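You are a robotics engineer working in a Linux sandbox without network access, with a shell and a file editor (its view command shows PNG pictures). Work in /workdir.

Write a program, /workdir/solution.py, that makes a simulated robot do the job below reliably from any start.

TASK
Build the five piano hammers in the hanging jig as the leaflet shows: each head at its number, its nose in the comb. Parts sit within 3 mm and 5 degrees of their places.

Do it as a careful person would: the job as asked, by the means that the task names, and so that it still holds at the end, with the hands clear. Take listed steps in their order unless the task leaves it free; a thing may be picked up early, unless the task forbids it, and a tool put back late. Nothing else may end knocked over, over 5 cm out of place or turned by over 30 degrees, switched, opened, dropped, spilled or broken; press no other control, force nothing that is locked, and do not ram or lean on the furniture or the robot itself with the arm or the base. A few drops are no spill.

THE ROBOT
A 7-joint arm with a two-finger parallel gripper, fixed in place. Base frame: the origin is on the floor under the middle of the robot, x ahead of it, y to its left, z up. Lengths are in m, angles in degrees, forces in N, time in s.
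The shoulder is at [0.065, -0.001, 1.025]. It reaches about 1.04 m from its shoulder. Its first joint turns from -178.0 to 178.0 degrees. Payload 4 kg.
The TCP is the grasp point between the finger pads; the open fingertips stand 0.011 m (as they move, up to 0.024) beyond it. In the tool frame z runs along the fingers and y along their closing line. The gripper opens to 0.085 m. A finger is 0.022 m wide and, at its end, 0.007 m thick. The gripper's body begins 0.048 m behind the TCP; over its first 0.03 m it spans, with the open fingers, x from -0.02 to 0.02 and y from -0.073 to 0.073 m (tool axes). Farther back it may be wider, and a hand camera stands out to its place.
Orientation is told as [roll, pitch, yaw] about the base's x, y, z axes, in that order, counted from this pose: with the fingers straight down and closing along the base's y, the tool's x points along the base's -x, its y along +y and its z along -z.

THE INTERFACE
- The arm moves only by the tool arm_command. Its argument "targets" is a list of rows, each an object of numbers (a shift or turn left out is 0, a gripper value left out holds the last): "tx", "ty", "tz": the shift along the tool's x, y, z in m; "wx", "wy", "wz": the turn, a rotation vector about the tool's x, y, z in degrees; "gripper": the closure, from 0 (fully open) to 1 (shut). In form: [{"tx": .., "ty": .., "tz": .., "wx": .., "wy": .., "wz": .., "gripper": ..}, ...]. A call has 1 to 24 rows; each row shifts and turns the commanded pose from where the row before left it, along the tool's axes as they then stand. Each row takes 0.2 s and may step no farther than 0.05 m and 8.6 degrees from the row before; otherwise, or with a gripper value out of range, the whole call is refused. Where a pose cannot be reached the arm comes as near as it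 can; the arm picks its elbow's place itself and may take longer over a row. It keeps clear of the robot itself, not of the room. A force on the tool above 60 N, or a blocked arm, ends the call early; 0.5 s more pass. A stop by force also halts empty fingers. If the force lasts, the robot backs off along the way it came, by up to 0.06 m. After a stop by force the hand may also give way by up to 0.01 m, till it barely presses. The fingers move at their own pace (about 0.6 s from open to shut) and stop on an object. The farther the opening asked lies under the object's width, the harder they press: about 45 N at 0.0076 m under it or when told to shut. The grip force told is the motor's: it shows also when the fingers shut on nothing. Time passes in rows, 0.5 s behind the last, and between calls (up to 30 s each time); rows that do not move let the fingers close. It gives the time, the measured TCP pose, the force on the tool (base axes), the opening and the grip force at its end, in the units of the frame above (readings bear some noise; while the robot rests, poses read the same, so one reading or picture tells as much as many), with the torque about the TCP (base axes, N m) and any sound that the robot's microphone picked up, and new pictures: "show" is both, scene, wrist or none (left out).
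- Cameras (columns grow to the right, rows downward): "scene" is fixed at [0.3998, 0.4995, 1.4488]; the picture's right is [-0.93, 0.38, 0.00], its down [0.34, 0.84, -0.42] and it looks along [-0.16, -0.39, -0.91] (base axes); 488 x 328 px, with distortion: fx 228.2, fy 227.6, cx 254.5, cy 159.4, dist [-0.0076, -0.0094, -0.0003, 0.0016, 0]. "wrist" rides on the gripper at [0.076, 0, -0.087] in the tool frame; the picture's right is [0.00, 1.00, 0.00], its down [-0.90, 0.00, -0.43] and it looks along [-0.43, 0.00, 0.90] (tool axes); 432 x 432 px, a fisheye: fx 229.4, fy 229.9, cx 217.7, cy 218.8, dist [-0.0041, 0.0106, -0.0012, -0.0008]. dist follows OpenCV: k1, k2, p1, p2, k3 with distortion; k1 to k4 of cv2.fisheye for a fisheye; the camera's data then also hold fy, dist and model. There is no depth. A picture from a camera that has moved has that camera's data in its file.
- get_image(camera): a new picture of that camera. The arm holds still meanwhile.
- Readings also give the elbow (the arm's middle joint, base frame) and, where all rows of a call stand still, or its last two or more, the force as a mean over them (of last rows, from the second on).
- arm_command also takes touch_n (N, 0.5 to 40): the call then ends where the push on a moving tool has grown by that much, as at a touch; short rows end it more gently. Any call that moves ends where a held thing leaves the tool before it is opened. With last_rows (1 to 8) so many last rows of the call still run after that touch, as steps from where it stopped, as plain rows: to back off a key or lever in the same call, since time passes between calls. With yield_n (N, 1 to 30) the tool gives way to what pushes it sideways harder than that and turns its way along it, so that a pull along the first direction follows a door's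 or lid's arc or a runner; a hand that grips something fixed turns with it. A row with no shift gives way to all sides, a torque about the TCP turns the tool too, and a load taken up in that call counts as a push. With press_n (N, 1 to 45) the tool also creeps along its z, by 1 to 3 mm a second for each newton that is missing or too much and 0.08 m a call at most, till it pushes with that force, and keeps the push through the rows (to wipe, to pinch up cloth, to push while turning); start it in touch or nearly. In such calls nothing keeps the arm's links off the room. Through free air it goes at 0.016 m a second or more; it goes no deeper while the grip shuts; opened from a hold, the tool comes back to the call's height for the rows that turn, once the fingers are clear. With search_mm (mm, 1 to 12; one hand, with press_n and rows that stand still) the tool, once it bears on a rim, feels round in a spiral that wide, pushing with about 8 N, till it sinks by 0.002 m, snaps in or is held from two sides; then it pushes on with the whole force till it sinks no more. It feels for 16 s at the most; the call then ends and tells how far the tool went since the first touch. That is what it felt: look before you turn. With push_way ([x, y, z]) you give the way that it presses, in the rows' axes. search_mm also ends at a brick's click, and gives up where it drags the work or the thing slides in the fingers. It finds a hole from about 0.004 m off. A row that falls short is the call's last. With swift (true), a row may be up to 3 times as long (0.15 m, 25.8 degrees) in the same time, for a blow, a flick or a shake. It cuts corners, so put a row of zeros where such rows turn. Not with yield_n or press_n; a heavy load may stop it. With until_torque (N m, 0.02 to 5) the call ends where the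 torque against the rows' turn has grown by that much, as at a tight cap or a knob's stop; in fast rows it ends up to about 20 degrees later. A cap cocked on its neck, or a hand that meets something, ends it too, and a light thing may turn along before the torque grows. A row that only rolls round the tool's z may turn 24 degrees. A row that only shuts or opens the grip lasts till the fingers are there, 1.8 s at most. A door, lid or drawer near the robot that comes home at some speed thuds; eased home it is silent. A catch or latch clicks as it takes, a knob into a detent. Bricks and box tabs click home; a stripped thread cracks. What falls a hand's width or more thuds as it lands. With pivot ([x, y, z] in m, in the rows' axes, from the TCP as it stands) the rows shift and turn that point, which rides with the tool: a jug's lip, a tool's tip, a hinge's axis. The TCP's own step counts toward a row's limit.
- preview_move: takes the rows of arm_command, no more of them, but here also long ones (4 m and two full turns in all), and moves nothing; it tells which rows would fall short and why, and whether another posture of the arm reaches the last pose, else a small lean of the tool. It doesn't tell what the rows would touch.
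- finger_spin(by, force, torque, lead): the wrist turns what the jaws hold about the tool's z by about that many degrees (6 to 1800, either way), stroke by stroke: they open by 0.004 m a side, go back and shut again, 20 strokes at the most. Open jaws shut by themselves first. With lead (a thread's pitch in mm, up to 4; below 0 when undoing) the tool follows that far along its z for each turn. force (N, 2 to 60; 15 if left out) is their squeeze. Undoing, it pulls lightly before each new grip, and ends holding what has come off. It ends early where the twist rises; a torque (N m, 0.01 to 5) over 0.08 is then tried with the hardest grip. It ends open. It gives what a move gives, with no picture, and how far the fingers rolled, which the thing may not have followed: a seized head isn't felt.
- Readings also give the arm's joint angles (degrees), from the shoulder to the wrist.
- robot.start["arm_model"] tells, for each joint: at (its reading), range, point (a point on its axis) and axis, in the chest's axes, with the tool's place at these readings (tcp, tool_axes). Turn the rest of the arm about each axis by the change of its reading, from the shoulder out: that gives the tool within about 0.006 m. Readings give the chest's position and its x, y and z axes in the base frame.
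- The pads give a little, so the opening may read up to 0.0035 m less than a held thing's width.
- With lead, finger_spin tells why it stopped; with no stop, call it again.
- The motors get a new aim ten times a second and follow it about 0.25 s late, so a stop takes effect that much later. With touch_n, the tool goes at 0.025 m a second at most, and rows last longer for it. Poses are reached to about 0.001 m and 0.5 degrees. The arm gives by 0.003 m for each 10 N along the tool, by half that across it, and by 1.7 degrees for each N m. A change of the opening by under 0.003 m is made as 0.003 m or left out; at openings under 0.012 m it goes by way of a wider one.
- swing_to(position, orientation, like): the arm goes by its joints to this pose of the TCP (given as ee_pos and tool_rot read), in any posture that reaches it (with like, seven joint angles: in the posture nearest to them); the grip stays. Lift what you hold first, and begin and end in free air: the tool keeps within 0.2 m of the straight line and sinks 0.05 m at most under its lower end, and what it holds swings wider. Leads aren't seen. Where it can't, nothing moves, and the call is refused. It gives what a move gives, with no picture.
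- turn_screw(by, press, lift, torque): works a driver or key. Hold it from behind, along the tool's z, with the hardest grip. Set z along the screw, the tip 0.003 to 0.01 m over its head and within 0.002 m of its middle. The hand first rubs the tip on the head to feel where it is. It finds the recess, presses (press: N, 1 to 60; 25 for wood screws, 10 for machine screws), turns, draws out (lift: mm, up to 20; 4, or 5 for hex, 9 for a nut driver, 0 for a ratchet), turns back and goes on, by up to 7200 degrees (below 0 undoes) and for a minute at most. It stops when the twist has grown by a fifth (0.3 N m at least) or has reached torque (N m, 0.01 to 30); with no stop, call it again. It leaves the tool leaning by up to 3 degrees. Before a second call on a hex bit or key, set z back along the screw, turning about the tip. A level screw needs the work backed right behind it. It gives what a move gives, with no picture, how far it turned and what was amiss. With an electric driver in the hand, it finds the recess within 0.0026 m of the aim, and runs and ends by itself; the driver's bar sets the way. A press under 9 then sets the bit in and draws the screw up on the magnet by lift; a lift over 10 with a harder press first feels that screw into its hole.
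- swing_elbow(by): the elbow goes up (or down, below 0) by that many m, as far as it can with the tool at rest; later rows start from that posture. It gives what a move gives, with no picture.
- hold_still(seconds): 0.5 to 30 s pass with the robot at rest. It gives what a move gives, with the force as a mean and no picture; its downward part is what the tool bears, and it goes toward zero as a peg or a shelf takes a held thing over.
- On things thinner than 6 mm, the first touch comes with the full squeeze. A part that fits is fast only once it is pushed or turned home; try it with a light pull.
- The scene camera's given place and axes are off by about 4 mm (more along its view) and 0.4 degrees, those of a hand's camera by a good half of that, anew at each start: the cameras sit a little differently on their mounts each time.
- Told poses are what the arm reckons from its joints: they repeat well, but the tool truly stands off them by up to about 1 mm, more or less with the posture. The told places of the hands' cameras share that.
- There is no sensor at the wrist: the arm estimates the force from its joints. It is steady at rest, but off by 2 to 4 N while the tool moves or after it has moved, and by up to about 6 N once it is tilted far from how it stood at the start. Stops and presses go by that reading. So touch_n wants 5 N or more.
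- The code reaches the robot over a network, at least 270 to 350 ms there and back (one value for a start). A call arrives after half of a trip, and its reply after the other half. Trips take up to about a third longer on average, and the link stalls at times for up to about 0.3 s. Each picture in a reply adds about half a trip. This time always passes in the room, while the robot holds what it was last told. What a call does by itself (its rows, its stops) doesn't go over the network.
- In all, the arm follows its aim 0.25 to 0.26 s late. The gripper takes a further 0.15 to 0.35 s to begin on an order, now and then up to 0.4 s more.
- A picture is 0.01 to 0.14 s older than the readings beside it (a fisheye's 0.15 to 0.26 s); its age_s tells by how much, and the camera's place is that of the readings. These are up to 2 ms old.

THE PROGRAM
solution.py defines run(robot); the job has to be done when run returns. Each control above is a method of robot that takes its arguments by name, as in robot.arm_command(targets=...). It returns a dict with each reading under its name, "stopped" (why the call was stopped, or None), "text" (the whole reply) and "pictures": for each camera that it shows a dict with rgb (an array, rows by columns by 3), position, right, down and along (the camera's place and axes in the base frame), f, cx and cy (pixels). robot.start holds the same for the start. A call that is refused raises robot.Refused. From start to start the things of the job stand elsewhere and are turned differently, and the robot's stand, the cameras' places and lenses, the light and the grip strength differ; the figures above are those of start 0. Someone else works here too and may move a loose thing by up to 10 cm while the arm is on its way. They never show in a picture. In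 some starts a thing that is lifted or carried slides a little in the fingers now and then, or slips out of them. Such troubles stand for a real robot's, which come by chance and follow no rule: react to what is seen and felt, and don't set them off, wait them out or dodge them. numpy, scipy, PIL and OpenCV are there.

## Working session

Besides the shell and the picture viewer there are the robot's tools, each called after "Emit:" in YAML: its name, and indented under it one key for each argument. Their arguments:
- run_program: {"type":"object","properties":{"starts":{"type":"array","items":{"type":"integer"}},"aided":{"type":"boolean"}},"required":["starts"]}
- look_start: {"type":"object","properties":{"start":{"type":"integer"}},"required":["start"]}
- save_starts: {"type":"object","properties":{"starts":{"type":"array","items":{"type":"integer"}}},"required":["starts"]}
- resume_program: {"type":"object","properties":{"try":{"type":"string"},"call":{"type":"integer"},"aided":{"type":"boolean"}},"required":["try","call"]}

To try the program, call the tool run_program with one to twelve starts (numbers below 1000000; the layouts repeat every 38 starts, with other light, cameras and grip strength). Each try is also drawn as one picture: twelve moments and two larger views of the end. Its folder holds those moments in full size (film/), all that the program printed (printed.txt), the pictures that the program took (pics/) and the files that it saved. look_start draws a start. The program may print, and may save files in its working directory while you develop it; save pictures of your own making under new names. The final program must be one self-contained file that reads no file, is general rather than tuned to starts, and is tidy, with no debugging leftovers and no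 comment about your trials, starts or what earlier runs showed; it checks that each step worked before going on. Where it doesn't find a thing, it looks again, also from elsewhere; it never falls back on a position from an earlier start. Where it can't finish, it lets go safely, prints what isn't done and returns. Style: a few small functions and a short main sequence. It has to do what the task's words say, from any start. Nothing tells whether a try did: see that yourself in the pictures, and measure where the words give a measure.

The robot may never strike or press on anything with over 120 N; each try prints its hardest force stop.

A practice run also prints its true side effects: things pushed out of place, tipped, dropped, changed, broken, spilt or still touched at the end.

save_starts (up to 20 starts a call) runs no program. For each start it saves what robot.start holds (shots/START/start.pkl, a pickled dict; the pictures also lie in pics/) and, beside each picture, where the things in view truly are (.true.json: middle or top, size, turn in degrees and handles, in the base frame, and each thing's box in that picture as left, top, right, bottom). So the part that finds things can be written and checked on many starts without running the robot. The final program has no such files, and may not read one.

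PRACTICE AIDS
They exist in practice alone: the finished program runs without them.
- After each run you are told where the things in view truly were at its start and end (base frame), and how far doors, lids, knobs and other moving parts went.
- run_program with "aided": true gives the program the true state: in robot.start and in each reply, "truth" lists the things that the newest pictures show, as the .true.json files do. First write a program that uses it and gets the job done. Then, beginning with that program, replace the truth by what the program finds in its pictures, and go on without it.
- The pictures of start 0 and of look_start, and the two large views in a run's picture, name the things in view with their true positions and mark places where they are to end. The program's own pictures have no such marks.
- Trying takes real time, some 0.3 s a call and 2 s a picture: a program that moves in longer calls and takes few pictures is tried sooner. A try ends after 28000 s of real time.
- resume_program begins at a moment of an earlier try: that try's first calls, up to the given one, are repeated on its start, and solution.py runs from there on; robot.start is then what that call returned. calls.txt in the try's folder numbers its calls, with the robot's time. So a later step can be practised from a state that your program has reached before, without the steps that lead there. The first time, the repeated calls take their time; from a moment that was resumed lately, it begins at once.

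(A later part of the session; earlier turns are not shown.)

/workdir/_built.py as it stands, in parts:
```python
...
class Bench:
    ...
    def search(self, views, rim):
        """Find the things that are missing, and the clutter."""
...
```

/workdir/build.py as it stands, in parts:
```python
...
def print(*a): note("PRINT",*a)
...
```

View /workdir/v/a.png

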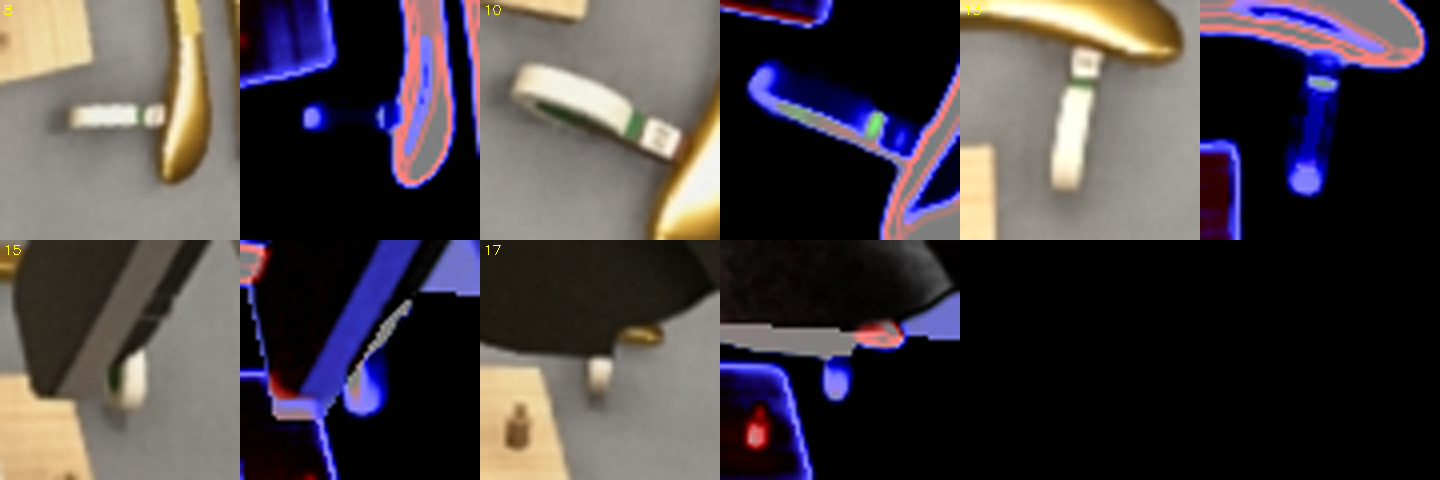

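```bash
cd /workdir && cat > x9.py <<'E'
import glob,re,collections,numpy as np
D=collections.defaultdict(list)
for f in glob.glob('runs/01[5-9]*/out.txt')+glob.glob('runs/02*/out.txt'):
    if f<'runs/018': continue
    L=open(f).read().splitlines()
    for i,l in enumerate(L):
        m=re.search(r' fit (\w+)( \w+)? \[.*colour (\S+) edges (\S+) views (\d+)',l)
        if m:
            n=m[1]+(m[2] if m[2] and not m[2].strip().isdigit() else '');ok='found' in L[i+1] or 'inspect' in L[i-1] or n=='jig'
            D[n,ok].append((round(float(m[4])+float(m[3])/2,2),float(m[3]),float(m[4]),int(m[5])))
for k in sorted(D):
    v=sorted(D[k]);print(k,len(v),*(v[:9] if k[1] else v[::-1][:12]))
E
python x9.py
```

```text
('butt', False) 141 (1.29, 0.93, 0.83, 3) (1.28, 0.94, 0.81, 3) (1.28, 0.93, 0.81, 3) (1.27, 0.95, 0.79, 3) (1.27, 0.91, 0.82, 3) (1.26, 0.93, 0.79, 3) (1.26, 0.92, 0.8, 3) (1.26, 0.91, 0.8, 3) (1.25, 0.95, 0.78, 3) (1.25, 0.87, 0.81, 3) (1.24, 0.87, 0.8, 3) (1.23, 0.81, 0.82, 3)
('butt', True) 168 (0.7, 0.21, 0.6, 4) (0.83, 0.22, 0.72, 4) (0.91, 0.55, 0.63, 5) (1.03, 0.5, 0.78, 4) (1.04, 0.61, 0.74, 4) (1.07, 0.7, 0.72, 5) (1.08, 0.63, 0.77, 4) (1.09, 0.62, 0.78, 5) (1.09, 0.63, 0.78, 3)
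('head', False) 38 (1.36, 0.95, 0.89, 2) (1.36, 0.84, 0.94, 3) (1.31, 0.92, 0.85, 2) (1.27, 0.91, 0.82, 2) (1.26, 0.89, 0.81, 2) (1.25, 0.87, 0.81, 2) (1.24, 0.87, 0.8, 3) (1.24, 0.82, 0.83, 3) (1.23, 0.95, 0.76, 3) (1.21, 0.75, 0.83, 2) (1.2, 0.8, 0.8, 3) (1.17, 0.56, 0.89, 3)
('head', True) 148 (0.81, 0.36, 0.63, 2) (0.96, 0.41, 0.76, 6) (0.98, 0.37, 0.79, 6) (0.99, 0.36, 0.81, 6) (0.99, 0.38, 0.8, 5) (0.99, 0.4, 0.79, 6) (0.99, 0.42, 0.78, 6) (1.0, 0.37, 0.81, 6) (1.02, 0.37, 0.84, 6)
('jig', True) 36 (0.39, 0.21, 0.28, 2) (0.42, 0.23, 0.31, 1) (1.07, 0.78, 0.68, 1) (1.08, 0.65, 0.76, 1) (1.1, 0.87, 0.67, 1) (1.12, 0.87, 0.69, 1) (1.14, 0.67, 0.8, 1) (1.14, 0.74, 0.77, 1) (1.16, 0.78, 0.77, 1)
('leaflet', True) 17 (0.69, 0.42, 0.48, 11) (0.71, 0.29, 0.57, 11) (0.78, 0.57, 0.5, 11) (0.79, 0.58, 0.5, 11) (0.85, 0.7, 0.5, 11) (0.86, 0.6, 0.56, 11) (0.86, 0.72, 0.5, 11) (0.88, 0.73, 0.51, 11) (0.88, 0.74, 0.51, 11)
('peg board', True) 17 (0.99, 0.71, 0.64, 11) (1.04, 0.73, 0.68, 11) (1.04, 0.78, 0.65, 11) (1.04, 0.84, 0.62, 11) (1.06, 0.86, 0.63, 11) (1.07, 0.88, 0.63, 11) (1.08, 0.81, 0.67, 11) (1.08, 0.84, 0.66, 11) (1.09, 0.85, 0.67, 11)
('shank', False) 155 (1.11, 0.98, 0.62, 5) (1.09, 0.94, 0.62, 5) (1.08, 0.98, 0.59, 5) (1.08, 0.98, 0.59, 5) (1.08, 0.94, 0.61, 5) (1.07, 0.98, 0.58, 5) (1.07, 0.97, 0.59, 5) (1.07, 0.97, 0.59, 5) (1.07, 0.96, 0.59, 5) (1.07, 0.94, 0.6, 5) (1.06, 0.97, 0.58, 5) (1.06, 0.96, 0.58, 5)
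('shank', True) 31 (0.51, 0.26, 0.38, 4) (0.64, 0.41, 0.43, 4) (0.76, 0.25, 0.63, 5) (0.76, 0.37, 0.58, 4) (0.78, 0.22, 0.67, 5) (0.78, 0.25, 0.65, 5) (0.8, 0.22, 0.69, 5) (0.8, 0.43, 0.59, 4) (0.82, 0.21, 0.72, 5)
('shank block', True) 17 (1.34, 0.92, 0.88, 11) (1.36, 0.9, 0.91, 11) (1.37, 0.9, 0.92, 11) (1.38, 0.92, 0.92, 11) (1.38, 0.93, 0.91, 11) (1.39, 0.9, 0.94, 11) (1.39, 0.94, 0.92, 11) (1.4, 0.93, 0.93, 11) (1.4, 0.93, 0.93, 11)
```

```bash
cd /workdir && ls && wc -l src/* && grep -n "borne_out" -r src | head -20
```

```text
_built.py
bn
build.py
cal.py
caljig.py
dev.py
dh.pkl
drops.py
e1.py
e2.py
e3.py
e4.py
e5.py
e6.py
e7.py
e8.py
ed.py
endt.py
fails_butt.pkl
fails_head.pkl
fails_shank.pkl
findjig.py
fitlib.py
geo.py
good85.pkl
jigfit.pkl
jigs.pkl
ld
lg.sh
lib0.py
lib1.py
lint.py
m0.pkl
mkload.py
mkres.py
models_param.py
mont.py
moved.py
pics
prep.pkl
prep.py
rep.py
replay.py
runs
sheet.py
shots
show.py
slides.py
solution.py
src
src_013
src_018
src_020
src_new
st
start0
state.py
t1.py
t2.py
t3.py
t4.py
t5.py
t_find.py
t_jig.py
t_plan.py
tf.py
tl.pkl
tl.py
tl2.py
tm.py
tp.py
tq.py
tq_butt.txt
tq_head.txt
tr.py
truths.py
up.py
v
wh.py
x1.py
x2.py
x3.py
x4.py
x5.py
x6.py
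x7.py
x8.py
x9.py
xd.py
xf.py
xr.py
xs.py
  200 src/p1_geometry.py
   97 src/p2_models.py
  405 src/p3_vision.py
  164 src/p4_arm.py
  241 src/p5_plan.py
  265 src/p6_bench.py
  296 src/p7_job.py
 1668 total
src/p6_bench.py:16:            if borne_out(head := refit(head, near), near):
src/p6_bench.py:192:        if not borne_out(self.jig, sights):
src/p7_job.py:22:    if not (as_planned and edge_support(seen, sights) > 0.42 or borne_out(seen, sights)):
src/p3_vision.py:309:def borne_out(thing, sights):
src/p3_vision.py:387:    return best if borne_out(best, sights) else None
src/p3_vision.py:399:        if borne_out(part := fit_part(shape, spots[best], near), near):
```

```bash
cd /workdir && cat src/p1* src/p2*
```

```text
"""Build five piano hammers in the hanging jig: butts, then shanks, then heads.

Things are modelled as convex prisms and found in the wrist camera's pictures by
their colours and edges. Lengths are in mm and angles in degrees; a pose is a
4 x 4 matrix, in the base frame unless said otherwise.
"""
from collections import Counter
from contextlib import suppress
from copy import copy
from dataclasses import dataclass, replace
from functools import cached_property, lru_cache
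from itertools import product, takewhile

import cv2
import numpy as np
from numpy.linalg import inv, norm
from scipy.spatial import KDTree
from scipy.spatial.transform import Rotation

# ---------------------------------------------------------------- poses

UP = np.array([0.0, 0.0, 1.0])
TABLE_HEIGHT = 740.0
rng = np.random.default_rng(0)


def frame(place, axes):
    place = np.asarray(place, float)
    T = np.zeros(np.broadcast_shapes(place.shape[:-1], axes.shape[:-2]) + (4, 4))
    T[..., :3, :3], T[..., :3, 3], T[..., 3, 3] = axes, place, 1
    return T


def pose(x=0, y=0, z=0, roll=0, pitch=0, yaw=0):
    return frame([x, y, z], Rotation.from_euler("xyz", [roll, pitch, yaw], degrees=True).as_matrix())


def twist(step):
    """The pose for a shift and a rotation vector, six numbers in all."""
    step = np.asarray(step, float)
    turn = Rotation.from_rotvec(step[..., 3:].reshape(-1, 3), degrees=True).as_matrix()
    return frame(step[..., :3], turn.reshape(step.shape[:-1] + (3, 3)))


def difference(A, B):
    """The shift and rotation vector from pose A to pose B, in A's axes."""
    D = inv(A) @ B
    return np.r_[D[:3, 3], Rotation.from_matrix(D[:3, :3]).as_rotvec(degrees=True)]


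def turned(T, vectors):
    return vectors @ np.swapaxes(T[..., :3, :3], -1, -2)


def placed(T, points):
    return turned(T, points) + T[..., None, :3, 3]


def shifted(T, shift):
    return frame(T[..., :3, 3] + shift, T[..., :3, :3])


def unit(vectors):
    return vectors / np.maximum(norm(vectors, axis=-1, keepdims=True), 1e-9)


def tilt(T):
    return np.degrees(np.arccos(np.clip(T[..., 2, 2], -1, 1)))


def heading(T): return np.degrees(np.arctan2(T[1, 0], T[0, 0]))  #DEV
def lattice(*ranges):
    return np.stack(np.meshgrid(*ranges, indexing="ij"), -1).reshape(-1, len(ranges))


def middles(length, step):
    """The middles of equal pieces no longer than step, as fractions of the length."""
    count = max(1, int(np.ceil(length / step)))
    return (np.arange(count) + 0.5) / count


# ---------------------------------------------------------------- solids

class Prism:
    """A convex outline drawn out along one axis."""

    def __init__(self, material, axis, span, outline):
        outline = np.array(outline, float)
        self.material = material
        self.low, self.high = (np.insert(outline, axis, end, 1) for end in sorted(span))
        self.corners = np.vstack([self.low, self.high])
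        self.axis = np.eye(3)[axis]
        self.sides = np.roll(self.low, -1, 0) - self.low
        walls = unit(np.cross(self.sides, self.axis))
        self.walls = walls * np.sign(walls[0] @ (self.low[0] - self.low.mean(0)))
        self.normals = np.vstack([self.walls, -self.axis, self.axis])
        self.offsets = (self.corners @ self.normals.T).max(0)

    def gap(self, points):
        """How far the points lie outside (inside: below zero)."""
        return (self.normals @ points.T - self.offsets[:, None]).max(0)

    def entry(self, eye, rays):
        """How far rays from an eye, given in its axes, go before they meet the prism."""
        sides = self.offsets - self.normals @ eye[:3, 3] + 1e-9
        nearness = (self.normals @ eye[:3, :3] / sides[:, None]).astype(rays.dtype) @ rays.T
        near, far = nearness[sides < 0].min(0, initial=1), nearness[sides > 0].max(0, initial=0)
        return np.where(near > far, 1 / np.maximum(near, 1e-6), np.inf)

    def faces(self, step):
        """Patches of the surface: place, normal, area and material."""
        rise = self.high[0] - self.low[0]
        for start, side, wall in zip(self.low, self.sides, self.walls):
            cells = lattice(middles(norm(side), step), middles(norm(rise), step))
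            for a, b in cells:
                yield *(start + a * side + b * rise), *wall, norm(side) * norm(rise) / len(cells), self.material
        first, size = self.low.min(0), np.ptp(self.low, axis=0)
        cells = first + size * lattice(*(middles(length, step) for length in size))
        cells = cells[self.gap(cells) < 1e-6]
        area = norm(np.cross(self.low - first, self.sides).sum(0)) / 2 / len(cells)
        for cell in cells:
            yield *cell, *-self.axis, area, self.material
            yield *(cell + rise), *self.axis, area, self.material

    def edges(self, step):
        """Points on the edges: place, direction and the normals of the two faces."""
        for i, (low, high, side, wall) in enumerate(zip(self.low, self.high, self.sides, self.walls)):
            for start, run, other in ((low, side, -self.axis), (high, side, self.axis),
                                      (low, high - low, self.walls[i - 1])):
                for part in middles(norm(run), step) if norm(run) > 0.5 else ():
                    yield start + part * run, unit(run), wall, other


def box(material, x, y, z):
    return Prism(material, 2, z, [(x[0], y[0]), (x[1], y[0]), (x[1], y[1]), (x[0], y[1])])


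def oval(middle, a, b, count=12):
    angle = np.linspace(0, 2 * np.pi, count, endpoint=False)
    return np.c_[middle[0] + a * np.cos(angle), middle[1] + b * np.sin(angle)]


def rod(material, axis, span, middle, radius):
    return Prism(material, axis, span, oval(middle, radius, radius))


def mirrored(half):
    """An outline that is the same on both sides of its first axis."""
    return list(half) + [(a, -b) for a, b in half[::-1] if b]


class Shape:
    """A rigid body of prisms, sampled at the given step and looked for by the materials that mark it."""

    def __init__(self, name, step, prisms, marks=(), least_colour=0.4, least_edges=0.62):
        self.name, self.step, self.prisms = name, step, prisms
        self.marks, self.least_colour, self.least_edges = marks, least_colour, least_edges
        self.corners = np.vstack([prism.corners for prism in prisms])
        self.middle = (self.corners.min(0) + self.corners.max(0)) / 2

    def gap(self, points):
        return np.min([prism.gap(points) for prism in self.prisms], 0)

    def entry(self, eye, rays):
        return np.min([prism.entry(eye, rays) for prism in self.prisms], 0)

    @cached_property
    def faces(self):
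        rows = np.array([row for prism in self.prisms for row in prism.faces(self.step)])
        return rows[self.gap(rows[:, :3] + 0.02 * rows[:, 3:6]) > 0].astype(np.float32)

    @cached_property
    def edges(self):
        rows = np.array([row for prism in self.prisms for row in prism.edges(self.step)])
        return rows[self.gap(rows[:, 0]) > -0.02]

    @cached_property
    def cloud(self):
        """Points all over the surface, a few mm apart."""
        points = np.vstack([self.corners, self.edges[:, 0], self.faces[:, :3]])
        return points[np.unique(np.rint(points / 3), axis=0, return_index=True)[1]]


@dataclass(eq=False)
class Thing:
    shape: Shape
    pose: np.ndarray
    disorder: int = 3  # less once it has been put on a free spot

    @property
    def middle(self):
        return placed(self.pose, self.shape.middle[None])[0]

    def at(self, T):
        return replace(self, pose=T)

    def gap(self, points):
        return self.shape.gap(placed(inv(self.pose), points))


# ---------------------------------------------------------------- the things

TABLE, WOOD, WALNUT, WHITE, BRASS, DARK, RED, GREEN, BLUE, YELLOW, PURPLE, ANY_COLOUR = range(12)
NUMBERS = (1, 22, 44, 66, 88)
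POCKETS = (84, 42, 0, -42, -84)


def jig_shape():
    """Origin on the table under the middle pocket, x toward the comb, y toward number 1."""
    prisms = [box(WOOD, (-50, 94.5), (-130, 130), (0, 12)),
              box(WALNUT, (-20, 20), (-110, 110), (11, 28)),
              box(WOOD, (62.5, 84.5), (-110, 110), (138, 162))]
    prisms += [box(WOOD, (62.5, 84.5), (95.5 * side, 110 * side), (11, 139)) for side in (-1, 1)]
    tooth = np.array([(50, 9.3), (50.5, 12), (63, 9.3), (63, 6.6)])
    for y in POCKETS:
        prisms += [box(DARK, (-12, 12), (y - 7, y + 7), (27, 28.1)),
                   box(WHITE, (-42, -27), (y - 13.4, y + 13.4), (11, 12.1))]
        prisms += [Prism(BRASS, 2, (138, 162), tooth * (1, side) + (0, y)) for side in (-1, 1)]
    return Shape("jig", 10, prisms, [WALNUT, WOOD], 0.55, 0.5)


def head_shape(number, colour, height):
    """Origin in the bore at half height, x toward the nose, z toward the label."""
    arc = np.radians(np.linspace(0, 150, 11))
    felt = list(zip(36.2 + 23.5 * np.cos(arc), (height / 2 - 0.2) * np.sin(arc)))
    underfelt = list(zip(31.6 + 18.4 * np.cos(arc), (3.4 + 0.215 * height) * np.sin(arc)))
    return Shape(f"head {number}", 4, [
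        Prism(WHITE, 1, (-5.2, 5.2), mirrored(felt)),
        Prism(colour, 1, (-5.25, 5.25), mirrored(underfelt)),
        Prism(WALNUT, 1, (-5.3, 5.3), mirrored([(-17.5, 4), (-11.7, 7), (19.3, 7), (40.6, 0)])),
        box(WHITE, (-10.1, 6.3), (-5.2, 5.2), (6, 7.3)),
        box(colour, (8.4, 15.3), (-5.2, 5.2), (6, 7.3)),
        rod(DARK, 2, (-7.1, -6), (0, 0), 3)], [colour, WHITE, WALNUT], 0.25)


JIG = jig_shape()
HEADS = [head_shape(number, RED + k, height) for k, (number, height) in enumerate(zip(NUMBERS, (40, 34, 28, 22, 17)))]
# A butt's origin is in its foot under the bore; its catcher points along -x.
BUTT = Shape("butt", 4, [
    Prism(WOOD, 1, (-6, 6), [(-11, 0), (11, 0), (11, 31.5), (7, 36), (-7, 36), (-11, 31.5)]),
    Prism(WOOD, 1, (-5, 5), [(-10, 13), (-14.7, 17), (-14.7, 22.5), (-10, 26)]),
    rod(WOOD, 0, (-30, -10), (0, 29), 2.1),
    box(WOOD, (-37, -29), (-5, 5), (22, 36)),
    rod(DARK, 2, (35, 36.1), (0, 0), 2.9)], [WOOD])
# Shading makes a round shank look a little thinner than it is.
SHANK = Shape("shank", 6, [rod(WOOD, 2, (0, 115), (0, 0), 2.6)], [WOOD], 0.15)
BLOCK = Shape("shank block", 8, [box(WALNUT, (-20, 20), (-100, 100), (0, 28))], [WALNUT])
PEGS = [(-20.3, y) for y in range(-88, 89, 44)]
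BOARD = Shape("peg board", 10, [box(WOOD, (-50, 50), (-110, 110), (0, 14)),
                                *(rod(WOOD, 2, (13, 32), peg, 5.7) for peg in PEGS),
                                *(rod(WOOD, 2, (31, 42), peg, 2.4) for peg in PEGS)], [WOOD], 0.4, 0.35)
LEAFLET = Shape("leaflet", 20, [Prism(WHITE, 1, (-210, 210), [(-96.5, 0), (96.5, 0), (0, 265)])], [WHITE], -0.2, 0.35)
PARTS = [BUTT, SHANK, *HEADS]


def lowest(shape, poses):
    """How high above the table the shape is at these poses."""
    return (poses[..., 2, :3] @ shape.corners.T).min(-1) + poses[..., 2, 3] - TABLE_HEIGHT


def stances(shape):
    """The ways in which a thing can rest on the table."""
    if shape is SHANK:
        return [pose(pitch=90), pose(pitch=-90)]
    if shape is BUTT:
        return [np.eye(4), pose(roll=90), pose(roll=-90), pose(pitch=90), pose(pitch=-40), pose(roll=180)]
    if shape in HEADS:
        slope = np.degrees(np.arctan((shape.corners[:, 2].max() - 7) / 48))
        return [pose(pitch=-slope), pose(roll=90), pose(roll=-90), pose(roll=180, pitch=-slope)]
    return [np.eye(4)]


def fingertip(opening):
    """How far the fingertips stand beyond the TCP."""
    return np.sqrt(57.5 ** 2 - (opening / 2 - 5.7) ** 2) - 33


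@lru_cache
def hand_shape(opening):
    """The gripper with its camera and the wrist, in the tool frame."""
    inner, tip = opening / 2, fingertip(opening)
    knuckle = (63 + opening / 8.5, -58 - opening / 4)
    prisms = [box(DARK, (-20, 20), (-30, 30), (-80, -58)),
              rod(DARK, 2, (-350, -72), (0, 0), 39),
              box(DARK, (-55, -30), (-25, 25), (-122, -84)),
              box(DARK, (62, 96), (-15, 15), (-118, -85)),
              box(DARK, (30, 78), (-46, 46), (-165, -118))]
    pad = [(inner, tip), (inner + 7.5, tip), (inner + 7.5, tip - 40), (inner, tip - 40)]
    back = [(inner + 7, tip - 16), (inner + 17, tip - 40), (inner + 7, tip - 40)]
    link = [(inner + 1, tip - 39), (inner + 14, tip - 39), (inner + 14, tip - 51), (20, -82), (6, -78)]
    crank = [(inner + 7, tip - 40), (inner + 18, tip - 37), (inner + 33, tip - 48), knuckle, (knuckle[0], -96), (15, -80)]
    for side in (-1, 1):
        for width, outline in ((11, pad), (9, back), (20, link), (13, crank)):
            prisms.append(Prism(DARK, 0, (-width, width), np.multiply(outline, (side, 1))))
    return Shape("hand", 10, prisms)
```

```bash
cd /workdir && cat src/p3*
```

```text
# ---------------------------------------------------------------- seeing

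# Each material's colour relative to the table's, and how much its hue and its brightness vary.
PALETTE = np.array([
    (1.00, 1.00, 1.00, 0.03, 0.28), (1.42, 1.17, 0.83, 0.08, 0.35), (0.85, 0.59, 0.43, 0.09, 0.40),
    (1.57, 1.49, 1.35, 0.05, 0.35), (0.85, 0.57, 0.18, 0.20, 0.45), (0.36, 0.31, 0.25, 0.15, 0.45),
    (1.30, 0.36, 0.37, 0.13, 0.35), (0.43, 0.82, 0.50, 0.13, 0.40), (0.40, 0.50, 0.90, 0.14, 0.40),
    (1.55, 1.12, 0.35, 0.16, 0.40), (0.92, 0.50, 1.00, 0.13, 0.40)], np.float32)
ODD_COLOUR = 0.018  # the likelihood of a colour that fits no material
SURE = 45  # the difference in colour marks that settles what a pixel shows
GOOD_FIT = 1.1  # the support at which no better fit is looked for
# How far a fit may shift and turn a thing.
FLAT = np.array([5, 5, 0.01, 0.01, 0.01, 5])
FREE = np.array([5.0, 5, 5, 5, 5, 5])
IN_HOLE = np.array([2, 2, 0.1, 1, 1, 0.01])


@lru_cache
def fisheye(size, focal, centre, distortion):
    """Each pixel's direction in the camera's axes, and the lens as a polynomial in the half angle's tangent."""
    offset = (lattice(*map(np.arange, size))[:, ::-1] - centre) / focal
    angle = radius = norm(offset, axis=1)
    for _ in range(5):
        angle = radius / (1 + np.polyval([*distortion[::-1], 0], angle ** 2))
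    rays, tangent = np.c_[unit(offset) * np.sin(angle)[:, None], np.cos(angle)], np.tan(angle / 2)
    some = (angle > 0.01) & (angle < 1.1)
    return rays.reshape(*size, 3).astype(np.float32), np.polyfit(tangent[some] ** 2, radius[some] / tangent[some], 3).tolist()


class View:
    """A wrist picture with the camera's pose and the hand as it stood."""

    def __init__(self, picture, mount, hand):
        axes = np.transpose([picture["right"], picture["down"], picture["along"]])
        self.told = frame(np.multiply(picture["position"], 1000), Rotation.from_matrix(axes).as_matrix())
        self.pose, self.hand = self.told @ mount, hand
        self.focal, self.centre = (float(picture["f"]), float(picture["fy"])), (float(picture["cx"]), float(picture["cy"]))
        self.image = cv2.GaussianBlur(picture["rgb"].astype(np.float32), (0, 0), 0.6)
        self.size = self.image.shape[:2]
        self.rays, self.stretch = fisheye(self.size, self.focal, self.centre, tuple(map(float, picture["dist"][:4])))
        self.sink = -self.rays @ self.pose[2, :3].astype(np.float32)  # how steeply each pixel looks down

    def lens(self, x, y, z):
        """The columns, rows and distances of points given in the camera's frame."""
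        distance = np.sqrt(x * x + y * y + z * z)
        inverse = 1 / (distance + z + 1e-3)
        square, (a, b, c, d) = np.minimum((distance - z) * inverse, 0.7), self.stretch
        scale = inverse * (d + square * (c + square * (b + square * a)))
        return x * scale * self.focal[0] + self.centre[0], y * scale * self.focal[1] + self.centre[1], distance

    def project_at(self, poses, points):
        """The columns, rows and distances of a thing's points for each of its poses, and the camera's place in its frame."""
        local = (inv(self.pose) @ poses).astype(np.float32)
        x, y, z = (local[:, axis, :3] @ points.T.astype(np.float32) + local[:, axis, 3:] for axis in range(3))
        return *self.lens(x, y, z), -(local[:, :3, 3:] * local[:, :3, :3]).sum(1)

    def project(self, points):
        return np.stack(self.lens(*placed(inv(self.pose), points).T)[:2], -1)

    def index(self, columns, rows):
        """The numbers of the pixels nearest to these places."""
        height, width = self.size
        return (rows.clip(0, height - 1) + 0.5).astype(np.int32) * width + (columns.clip(0, width - 1) + 0.5).astype(np.int32)

    def table_tone(self):
        """The colour of the grey that fills most of the view below."""
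        pixels = self.image[(self.sink > 0.7) & (self.image[..., 1] > 70)][::3]
        hues, tone = np.log((pixels + 8) / (pixels[:, 1:2] + 8)), np.float32([137, 140, 138])
        for window in (0.16, 0.07, 0.04):
            grey = (abs(hues - np.log((tone + 8) / (tone[1] + 8))) < window).all(1)
            tone = np.median(pixels[grey], 0) if grey.sum() > 170 else tone
        return tone

    @cached_property
    def colours(self):
        """Marks for how well each material suits each pixel's colour: 15 times the log likelihood."""
        channels = np.moveaxis(self.image, -1, 0).copy()
        seen, burnt, tone = np.log(channels + 8), channels > 247, self.table_tone()
        maps = []
        for *colour, hue, light in PALETTE:
            ratio = seen - np.log(tone * colour + 8)[:, None, None]
            shade = np.where(burnt.any(0), ratio.max(0), ratio.mean(0))
            miss = (((ratio - shade) * ~burnt) ** 2).sum(0)
            likeness = np.exp(-np.minimum(miss / hue ** 2 + (shade / light) ** 2, 40) / 2) * (0.1 / hue) ** 2
            maps.append((15 * np.log(likeness + ODD_COLOUR)).astype(np.int8))
        return np.array(maps + [np.max(maps, 0)])

    @cached_property
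    def grain(self):
        """The edges in the picture as complex numbers: up to 1 in size, at twice the angle of the way across."""
        light = np.log(self.image + 8)
        slope = cv2.Sobel(light, -1, 1, 0) + 1j * cv2.Sobel(light, -1, 0, 1)
        grain = (slope ** 2).sum(2) / ((abs(slope) ** 2).sum(2) + 0.25)
        return cv2.GaussianBlur(grain.real, (0, 0), 1) + 1j * cv2.GaussianBlur(grain.imag, (0, 0), 1)


def in_relief(edges, eyes):
    """Which edge points lie on the outline or on a sharp corner, as seen from the eyes."""
    one, other = (eyes @ edges[:, side].T > (edges[:, 0] * edges[:, side]).sum(1) for side in (2, 3))
    return (one != other) | (one & ((edges[:, 2] * edges[:, 3]).sum(1) < 0.8))


class Sight:
    """A view set against the things already known, to look for one more in it."""

    def __init__(self, view, known):
        self.view = view
        self.depth = np.float32(view.pose[2, 3] - TABLE_HEIGHT) / np.maximum(view.sink, 0.05)
        self.depth[view.rays[..., 2] < 0.53] = 0
        self.depth[:2] = self.depth[-2:] = self.depth[:, :2] = self.depth[:, -2:] = 0
        self.material = np.full(view.size, TABLE, np.uint8)
        for thing in [view.hand, *known]:
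            self.paint(thing)

    def paint(self, thing):
        """Enter a thing in the distance and the material expected at each pixel."""
        view, camera = self.view, inv(thing.pose) @ self.view.pose
        for prism in thing.shape.prisms:
            if thing is view.hand and prism.corners[:, 2].max() < -80:
                continue
            lines = np.divmod(view.index(*view.lens(*placed(inv(camera), prism.corners).T)[:2]), view.size[1])
            rim = 2 + np.ptp(lines, axis=1).max() // 5
            window = tuple(slice(max(line.min() - rim, 0), line.max() + rim) for line in lines)
            depth = self.depth[window]
            reach = prism.entry(camera, view.rays[window].reshape(-1, 3)).reshape(depth.shape)
            self.material[window][reach < depth] = ANY_COLOUR if thing.shape is LEAFLET else prism.material
            np.minimum(depth, reach, out=depth)
        vars(self).pop("gains", None)

    @cached_property
    def gains(self):
        """How much better each material explains each pixel than the known things do."""
        colours = self.view.colours
        return (colours - np.take_along_axis(colours, self.material[None], 0)).clip(-SURE, SURE)

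    def locate(self, points):
        """The numbers of the pixels that show the points, and whether nothing known hides them."""
        columns, rows, distance = self.view.lens(*placed(inv(self.view.pose), points).T.astype(np.float32))
        where = self.view.index(columns, rows)
        return where, distance < self.depth.take(where) + 4

    def votes(self, spots, shape):
        """How well the picture shows the shape's first mark at the spots and the others close by; and which it sees."""
        gains = [cv2.blur(np.maximum(self.gains[mark] / np.float32(SURE), -0.3), (3, 3)) for mark in shape.marks]
        if shape in HEADS:
            _, patches, sizes, _ = cv2.connectedComponentsWithStats(np.uint8(gains[0] > 0.1))
            lengths = sizes[:, 2:4].max(1) * (self.view.pose[2, 3] - TABLE_HEIGHT - 30) / self.view.focal[0]
            too_long = lengths > 1.4 * norm(np.ptp(shape.faces[shape.faces[:, 7] == shape.marks[0], :3], axis=0))
            gains[0][cv2.dilate(np.uint8(too_long[patches] & (patches > 0)), np.ones((5, 5))) > 0] = -0.3
        if len(gains) > 1:
            gains = [cv2.dilate(gain, np.ones((size, size))) for gain, size in zip(gains, (5, 21, 41))]
        where, visible = self.locate(spots)
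        return np.min(gains, 0).take(where), visible

    def colour_match(self, faces, poses):
        """For each pose: the evidence, from -1 to 1, summed over the visible faces; and their area in pixels."""
        view, points, normals = self.view, faces[:, :3], faces[:, 3:6]
        columns, rows, distance, eyes = view.project_at(poses, points)
        where, facing = view.index(columns, rows), eyes @ normals.T - (points * normals).sum(1)
        area = np.maximum(facing, 0) * (distance < self.depth.take(where) + 4) / (distance * distance * distance)
        gain = self.gains.take(where + faces[:, 7].astype(np.int32) * self.depth.size)
        return np.array([(gain * area) @ faces[:, 6] / SURE, area @ faces[:, 6]]) * view.focal[0] ** 2

    def grain_match(self, edges, poses):
        """For each pose: how well the picture's edges run along these, summed over the pixels that 1 mm of each takes."""
        columns, rows, distance, eyes = self.view.project_at(poses, edges[:, 0])
        ahead = self.view.project_at(poses, edges[:, 0] + edges[:, 1])
        where, along = self.view.index(columns, rows), ahead[0] - columns - 1j * (ahead[1] - rows)
        agreement = -(self.view.grain.take(where) * along * along).real / (abs(along) + 1e-6) - 0.15 * abs(along)
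        return (agreement * (in_relief(edges, eyes) & (distance < self.depth.take(where) + 4))).sum(1)

    def outline(self, thing):
        """The thing's visible edge points (in its own frame), their pixels and the directions across them."""
        edges, view = thing.shape.edges, self.view
        eye = (inv(thing.pose) @ view.pose)[:3, 3]
        edges = edges[in_relief(edges, eye)]
        rays = edges[:, 0] + 0.1 * (edges[:, 2] + edges[:, 3]) - eye
        pixels = view.project(placed(thing.pose, edges[:, 0]))
        along = view.project(placed(thing.pose, edges[:, 0] + edges[:, 1])) - pixels
        distance = norm(rays, axis=1)
        clear = (thing.shape.entry(frame(eye, np.eye(3)), unit(rays)) > distance - 0.05) & (norm(along, axis=1) > 0.2)
        nearby = pixels[:, None] + [(0, 0), (1, 1), (1, -1), (-1, 1), (-1, -1)]
        clear &= distance < self.depth.take(view.index(*nearby.T)).min(0) + 8
        return edges[clear, 0], pixels[clear], unit(along[clear])[:, ::-1] * (1, -1)

    def edge_match(self, thing, reach):
        """For each visible edge point: the nearest edge in the picture, within reach pixels, and its weight."""
        points, pixels, across = self.outline(thing)
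        if not len(points):
            return points, pixels, across, np.zeros(0)
        offsets = np.arange(-reach - 0.75, reach + 0.8, 0.25)
        profile = 0
        for aside in (-1, 0, 1):
            spots = (pixels + aside * across[:, ::-1] * (1, -1))[:, None] + across[:, None] * offsets[:, None]
            profile = profile + cv2.remap(self.view.image, spots.astype(np.float32), None, cv2.INTER_CUBIC) / 3
        slope = np.sqrt((profile[:, 4:] - profile[:, :-4]) ** 2 @ np.ones(3, np.float32))
        before, peak, after, offsets = slope[:, :-2], slope[:, 1:-1], slope[:, 2:], offsets[3:-3]
        merit = np.where((peak >= before) & (peak > after), np.sqrt(peak) * np.exp(-0.85 * (offsets / reach) ** 2), 0)
        best = np.arange(len(points)), merit.argmax(1)
        offset = offsets[best[1]] + (before - after)[best] / np.minimum((before - 2 * peak + after)[best], -1e-6) / 8
        weight = np.minimum(peak[best] / 30, 1) * (merit[best] > 0) * (peak[best] > 6)
        return points, pixels + across * np.where(weight > 0, offset, 0)[:, None], across, weight


def least_squares(misses, start, leeway, scale):
    """A robust Gauss-Newton step for values that lie within about leeway of zero."""
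    first = misses(start)
    slopes = np.transpose([(misses(start + step) - first) / 0.01 for step in np.eye(len(start)) * 0.01])
    change = np.zeros(len(start))
    for _ in range(6):
        weighted = slopes.T * 2 / (1 + ((first + slopes @ change) / scale) ** 2)
        change = -np.linalg.solve(weighted @ slopes + np.diag(leeway ** -2.0), weighted @ first + start / leeway ** 2)
    return start + change


def fit_edges(thing, sights, leeway, reaches=(3, 2, 1.5, 1.5), pivot=None):
    """The thing, shifted and turned about the pivot (or its origin) so that its edges lie on the pictures'.
    Six more leeways also correct the views' camera."""
    leeway, values = np.array(leeway, float), np.zeros(len(leeway))
    pivot = pose(*thing.pose[:3, 3]) if pivot is None else pivot
    cameras, own = [sight.view.pose for sight in sights], inv(pivot) @ thing.pose

    def misses(values):
        T, mount, out = pivot @ twist(values[:6]) @ own, twist(values[6:]) if len(values) > 6 else np.eye(4), [[]]
        for sight, camera, (points, pixels, across, weight) in zip(sights, cameras, matches):
            sight.view.pose = camera @ mount
            out.append(((sight.view.project(placed(T, points)) - pixels) * across).sum(1) * weight)
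        return np.concatenate(out)

    for reach in reaches:
        matches = [sight.edge_match(thing, reach) for sight in sights]
        values = least_squares(misses, values, leeway, 0.25 * reach)
        misses(values)
        thing = thing.at(pivot @ twist(values[:6]) @ own)
    return thing


def edge_support(thing, sights):
    """The share of the thing's visible edge points that lie on an edge in the pictures."""
    hits = []
    for sight in sights:
        points, pixels, _, weight = sight.edge_match(thing, 2)
        hits += list((weight > 0.3) & (norm(sight.view.project(placed(thing.pose, points)) - pixels, axis=1) < 0.8))
    return sum(hits) / (len(hits) + 5)


def colour_match(faces, poses, sights):
    return sum((sight.colour_match(faces, poses) for sight in sights), np.zeros((2, len(poses))))


def colour_support(thing, sights):
    gain, area = colour_match(thing.shape.faces, thing.pose[None], sights)[:, 0]
    return gain / (area + 20)


def support(thing, sights):
    return edge_support(thing, sights) + colour_support(thing, sights) / 2


def merits(shape, poses, sights, faces, edges):
    """For each pose: how well these faces and edges of the shape suit the pictures, in pixels."""
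    if len(poses) > 100:
        return np.concatenate([merits(shape, half, sights, faces, edges) for half in np.array_split(poses, 2)])
    gain, area = colour_match(faces, poses, sights)
    grain = sum(sight.grain_match(edges, poses) for sight in sights if shape in PARTS)
    weight = 5 * shape.step * len(faces) / len(shape.faces) * len(shape.edges) / len(edges)
    return gain + weight * grain - 0.03 * np.maximum(-12 - lowest(shape, poses), 0) * area


def fit_roughly(shape, poses, sights, spread, keep=8):
    """Improve the best of the poses by ever smaller random steps."""
    sample = rng.permutation(shape.faces)[:450 if shape in PARTS else 250], rng.permutation(shape.edges)[:200]
    marks = merits(shape, poses, sights, *sample)
    for done in np.linspace(0, 1, 12):
        poses = poses[np.argsort(-marks)[:max(2, round(keep * (1 - done)))], None]
        steps = rng.normal(size=(len(poses), 24, 6)) * spread * 0.15 ** done * rng.random((len(poses), 24, 1))
        steps[:, 0] = 0
        pivots = frame(placed(poses, shape.middle[None])[..., 0, :], np.eye(3))
        young = pivots @ twist(steps) @ inv(pivots) @ poses
        marks = merits(shape, young.reshape(-1, 4, 4), sights, *sample).reshape(len(poses), -1)
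        poses, marks = young[np.arange(len(poses)), marks.argmax(1)], marks.max(1)
    return Thing(shape, poses[marks.argmax()])


def head_colour(thing, sights):
    """Which of the five colours a head's band and underfelt show."""
    faces = thing.shape.faces[thing.shape.faces[:, 7] >= RED]
    gains = []
    for colour in range(RED, PURPLE + 1):
        faces[:, 7] = colour
        gains.append(colour_match(faces, thing.pose[None], sights)[0, 0])
    return RED + np.argmax(gains)


def right_way_up(part, sights):
    """The part, turned over if it is a head that shows bare walnut for its label. Hue alone tells, since shade is deep there."""
    evidence = 0
    for sight in sights if part.shape in HEADS else ():
        view, tone = sight.view, sight.view.table_tone()
        for side in (-1, 1):
            points = placed(part.pose, lattice([-9, -7, -5, -4, 4, 5.5], [-3, -1, 1, 3], [7.2 * side]))
            (where, visible), ray = sight.locate(points), view.pose[:3, 3] - points[0]
            red, green, _ = (view.image.reshape(-1, 3)[where[visible]] / tone + 0.02).T
            area = max(side * unit(ray) @ part.pose[:3, 2] - 0.3, 0) * (view.focal[0] / norm(ray)) ** 2
            evidence += side * area * np.clip((0.2 - np.log(red / green)) / 0.15, -1, 1).sum()
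    return part.at(part.pose @ pose(roll=180)) if evidence < -1 else part


def borne_out(thing, sights):
    """Whether the pictures show the thing where it is said to be."""
    colour, edges = colour_support(thing, sights), edge_support(thing, sights)
    note("   fit", thing.shape.name, thing.middle.round(), "tilt %.0f colour %.2f edges %.2f views %d" % (tilt(thing.pose), colour, edges, len(sights)))  #DEV
    if thing.shape in HEADS and head_colour(thing, sights) != thing.shape.marks[0]:
        return False
    return colour > thing.shape.least_colour and edges > thing.shape.least_edges


def still_there(thing, sights):
    """Whether the pictures leave it possible that a known thing is where it was."""
    if sum(len(sight.outline(thing)[0]) for sight in sights) < 25:
        return True
    note("   still?", thing.shape.name, len(sights), "%.2f" % edge_support(fit_edges(thing, sights, FLAT / 4, (4, 2, 1.5)), sights))  #DEV
    return edge_support(fit_edges(thing, sights, FLAT / 4, (4, 2, 1.5)), sights) > (0.25 if len(sights) == 1 else 0.4)


def nearest(sights, point, count=4):
    """The closest of the sights that show what is just over the point."""
    sights = [sight for sight in sights if sight.locate(point[None] + 15 * UP)[1][0]]
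    return sorted(sights, key=lambda sight: norm(sight.view.pose[:3, 3] - point))[:count]


def leeway_of(part):
    """How a part can have been misjudged, by the way it stands."""
    if part.shape is SHANK and tilt(part.pose) < 5:
        return IN_HOLE
    on_a_face = any(way[2, :3] @ part.pose[2, :3] > 0.9999 for way in stances(part.shape))
    return FLAT if on_a_face and abs(lowest(part.shape, part.pose)) < 0.1 else FREE / 2


def refit(part, sights):
    """The part as it best suits the pictures close to its pose."""
    return right_way_up(fit_edges(part, sights, leeway_of(part), (5, 3, 2, 1.5, 1.5)), sights)


def guesses(shape, spots, ways):
    """Poses that put some of the shape's first mark at the spots: on the table in one of the ways, or else anyhow."""
    axes = Rotation.from_quat(rng.normal(size=(len(spots), 4)) * ((0, 0, 1, 1) if ways else 1)).as_matrix()
    axes = axes @ rng.choice(ways or [np.eye(4)], len(spots))[:, :3, :3]
    own = rng.choice(shape.faces[shape.faces[:, 7] == shape.marks[0], :3], len(spots))
    poses = frame(spots + rng.normal(size=spots.shape) * 4 - (axes @ own[..., None])[..., 0], axes)
    return shifted(poses, -np.outer(lowest(shape, poses), UP)) if ways else poses


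def fit_part(shape, spot, sights):
    """The best fit of the shape at the spot: upright, else lying on the table, else any way up."""
    def better(best, poses, spread):
        part = refit(fit_roughly(shape, poses, sights, spread), sights)
        return best if best and support(best, sights) > support(part, sights) - 0.03 else part

    best = None
    for ways, count in ((stances(shape)[:1], 400), (stances(shape)[1:], 1000), *[((), 1500)] * 6):
        last, poses = best, guesses(shape, np.tile(spot, (count, 1)), ways)
        best = better(best, poses, (5, 5, 0, 0, 0, 15) if ways else (5, 5, 5, 17, 17, 17))
        if best is not last and 0.7 < support(best, sights) < GOOD_FIT:
            nearby = twist(rng.normal(size=(300, 1, 6)) * (6, 6, 6, 4, 4, 4)) @ [np.eye(4), pose(roll=180)]
            best = better(best, best.pose @ nearby.reshape(-1, 4, 4), FREE * 0.6)
        if support(best, sights) > GOOD_FIT or not ways and support(best, sights) < 0.55:
            break
    return best


def poll(shape, sights, spots):
    """How well the views agree that the shape's colours are at each spot."""
    gain, visible = np.swapaxes([sight.votes(spots, shape) for sight in sights], 0, 1)
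    return (gain * visible).sum(0) / (visible.sum(0) + 1)


def find_fixture(shape, sights, spots):
    """A large thing that stands on the table, or None."""
    chances = np.maximum(poll(shape, sights, spots), 0.001).astype(float) ** 2
    spread, fits = np.array([np.ptp(shape.corners) / 12] * 2 + [0, 0, 0, 12]), []
    while len(fits) < 4 and not any(edge_support(fit, sights) > 0.65 for fit in fits):
        poses = guesses(shape, rng.choice(spots, 3000, p=chances / chances.sum()), stances(shape))
        fit = fit_edges(fit_roughly(shape, poses, sights, spread, keep=20), sights, FLAT, (14, 10, 7, 5, 3, 2, 2))
        fits += [fit, fit.at(fit.pose @ pose(yaw=180))] if shape is BOARD else [fit]
    best = max(fits, key=lambda fit: support(fit, sights))
    return best if borne_out(best, sights) else None


def find_parts(shape, sights, spots, doubts):
    """Yields parts of the shape from the spots where most views show its colours; poor fits join the doubts."""
    votes, tried = poll(shape, sights, spots), np.zeros(len(spots), bool)
    for _ in range(12):
        best = np.where(tried, -1, votes).argmax()
        if votes[best] < 0.04:
            return
        tried |= norm(spots[:, :2] - spots[best, :2], axis=1) < 14
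        near = nearest(sights, spots[best], 5)
        if borne_out(part := fit_part(shape, spots[best], near), near):
            yield right_way_up(part, sights)
            votes = poll(shape, sights, spots)
        else:
            doubts.append((support(part, near), part))
```

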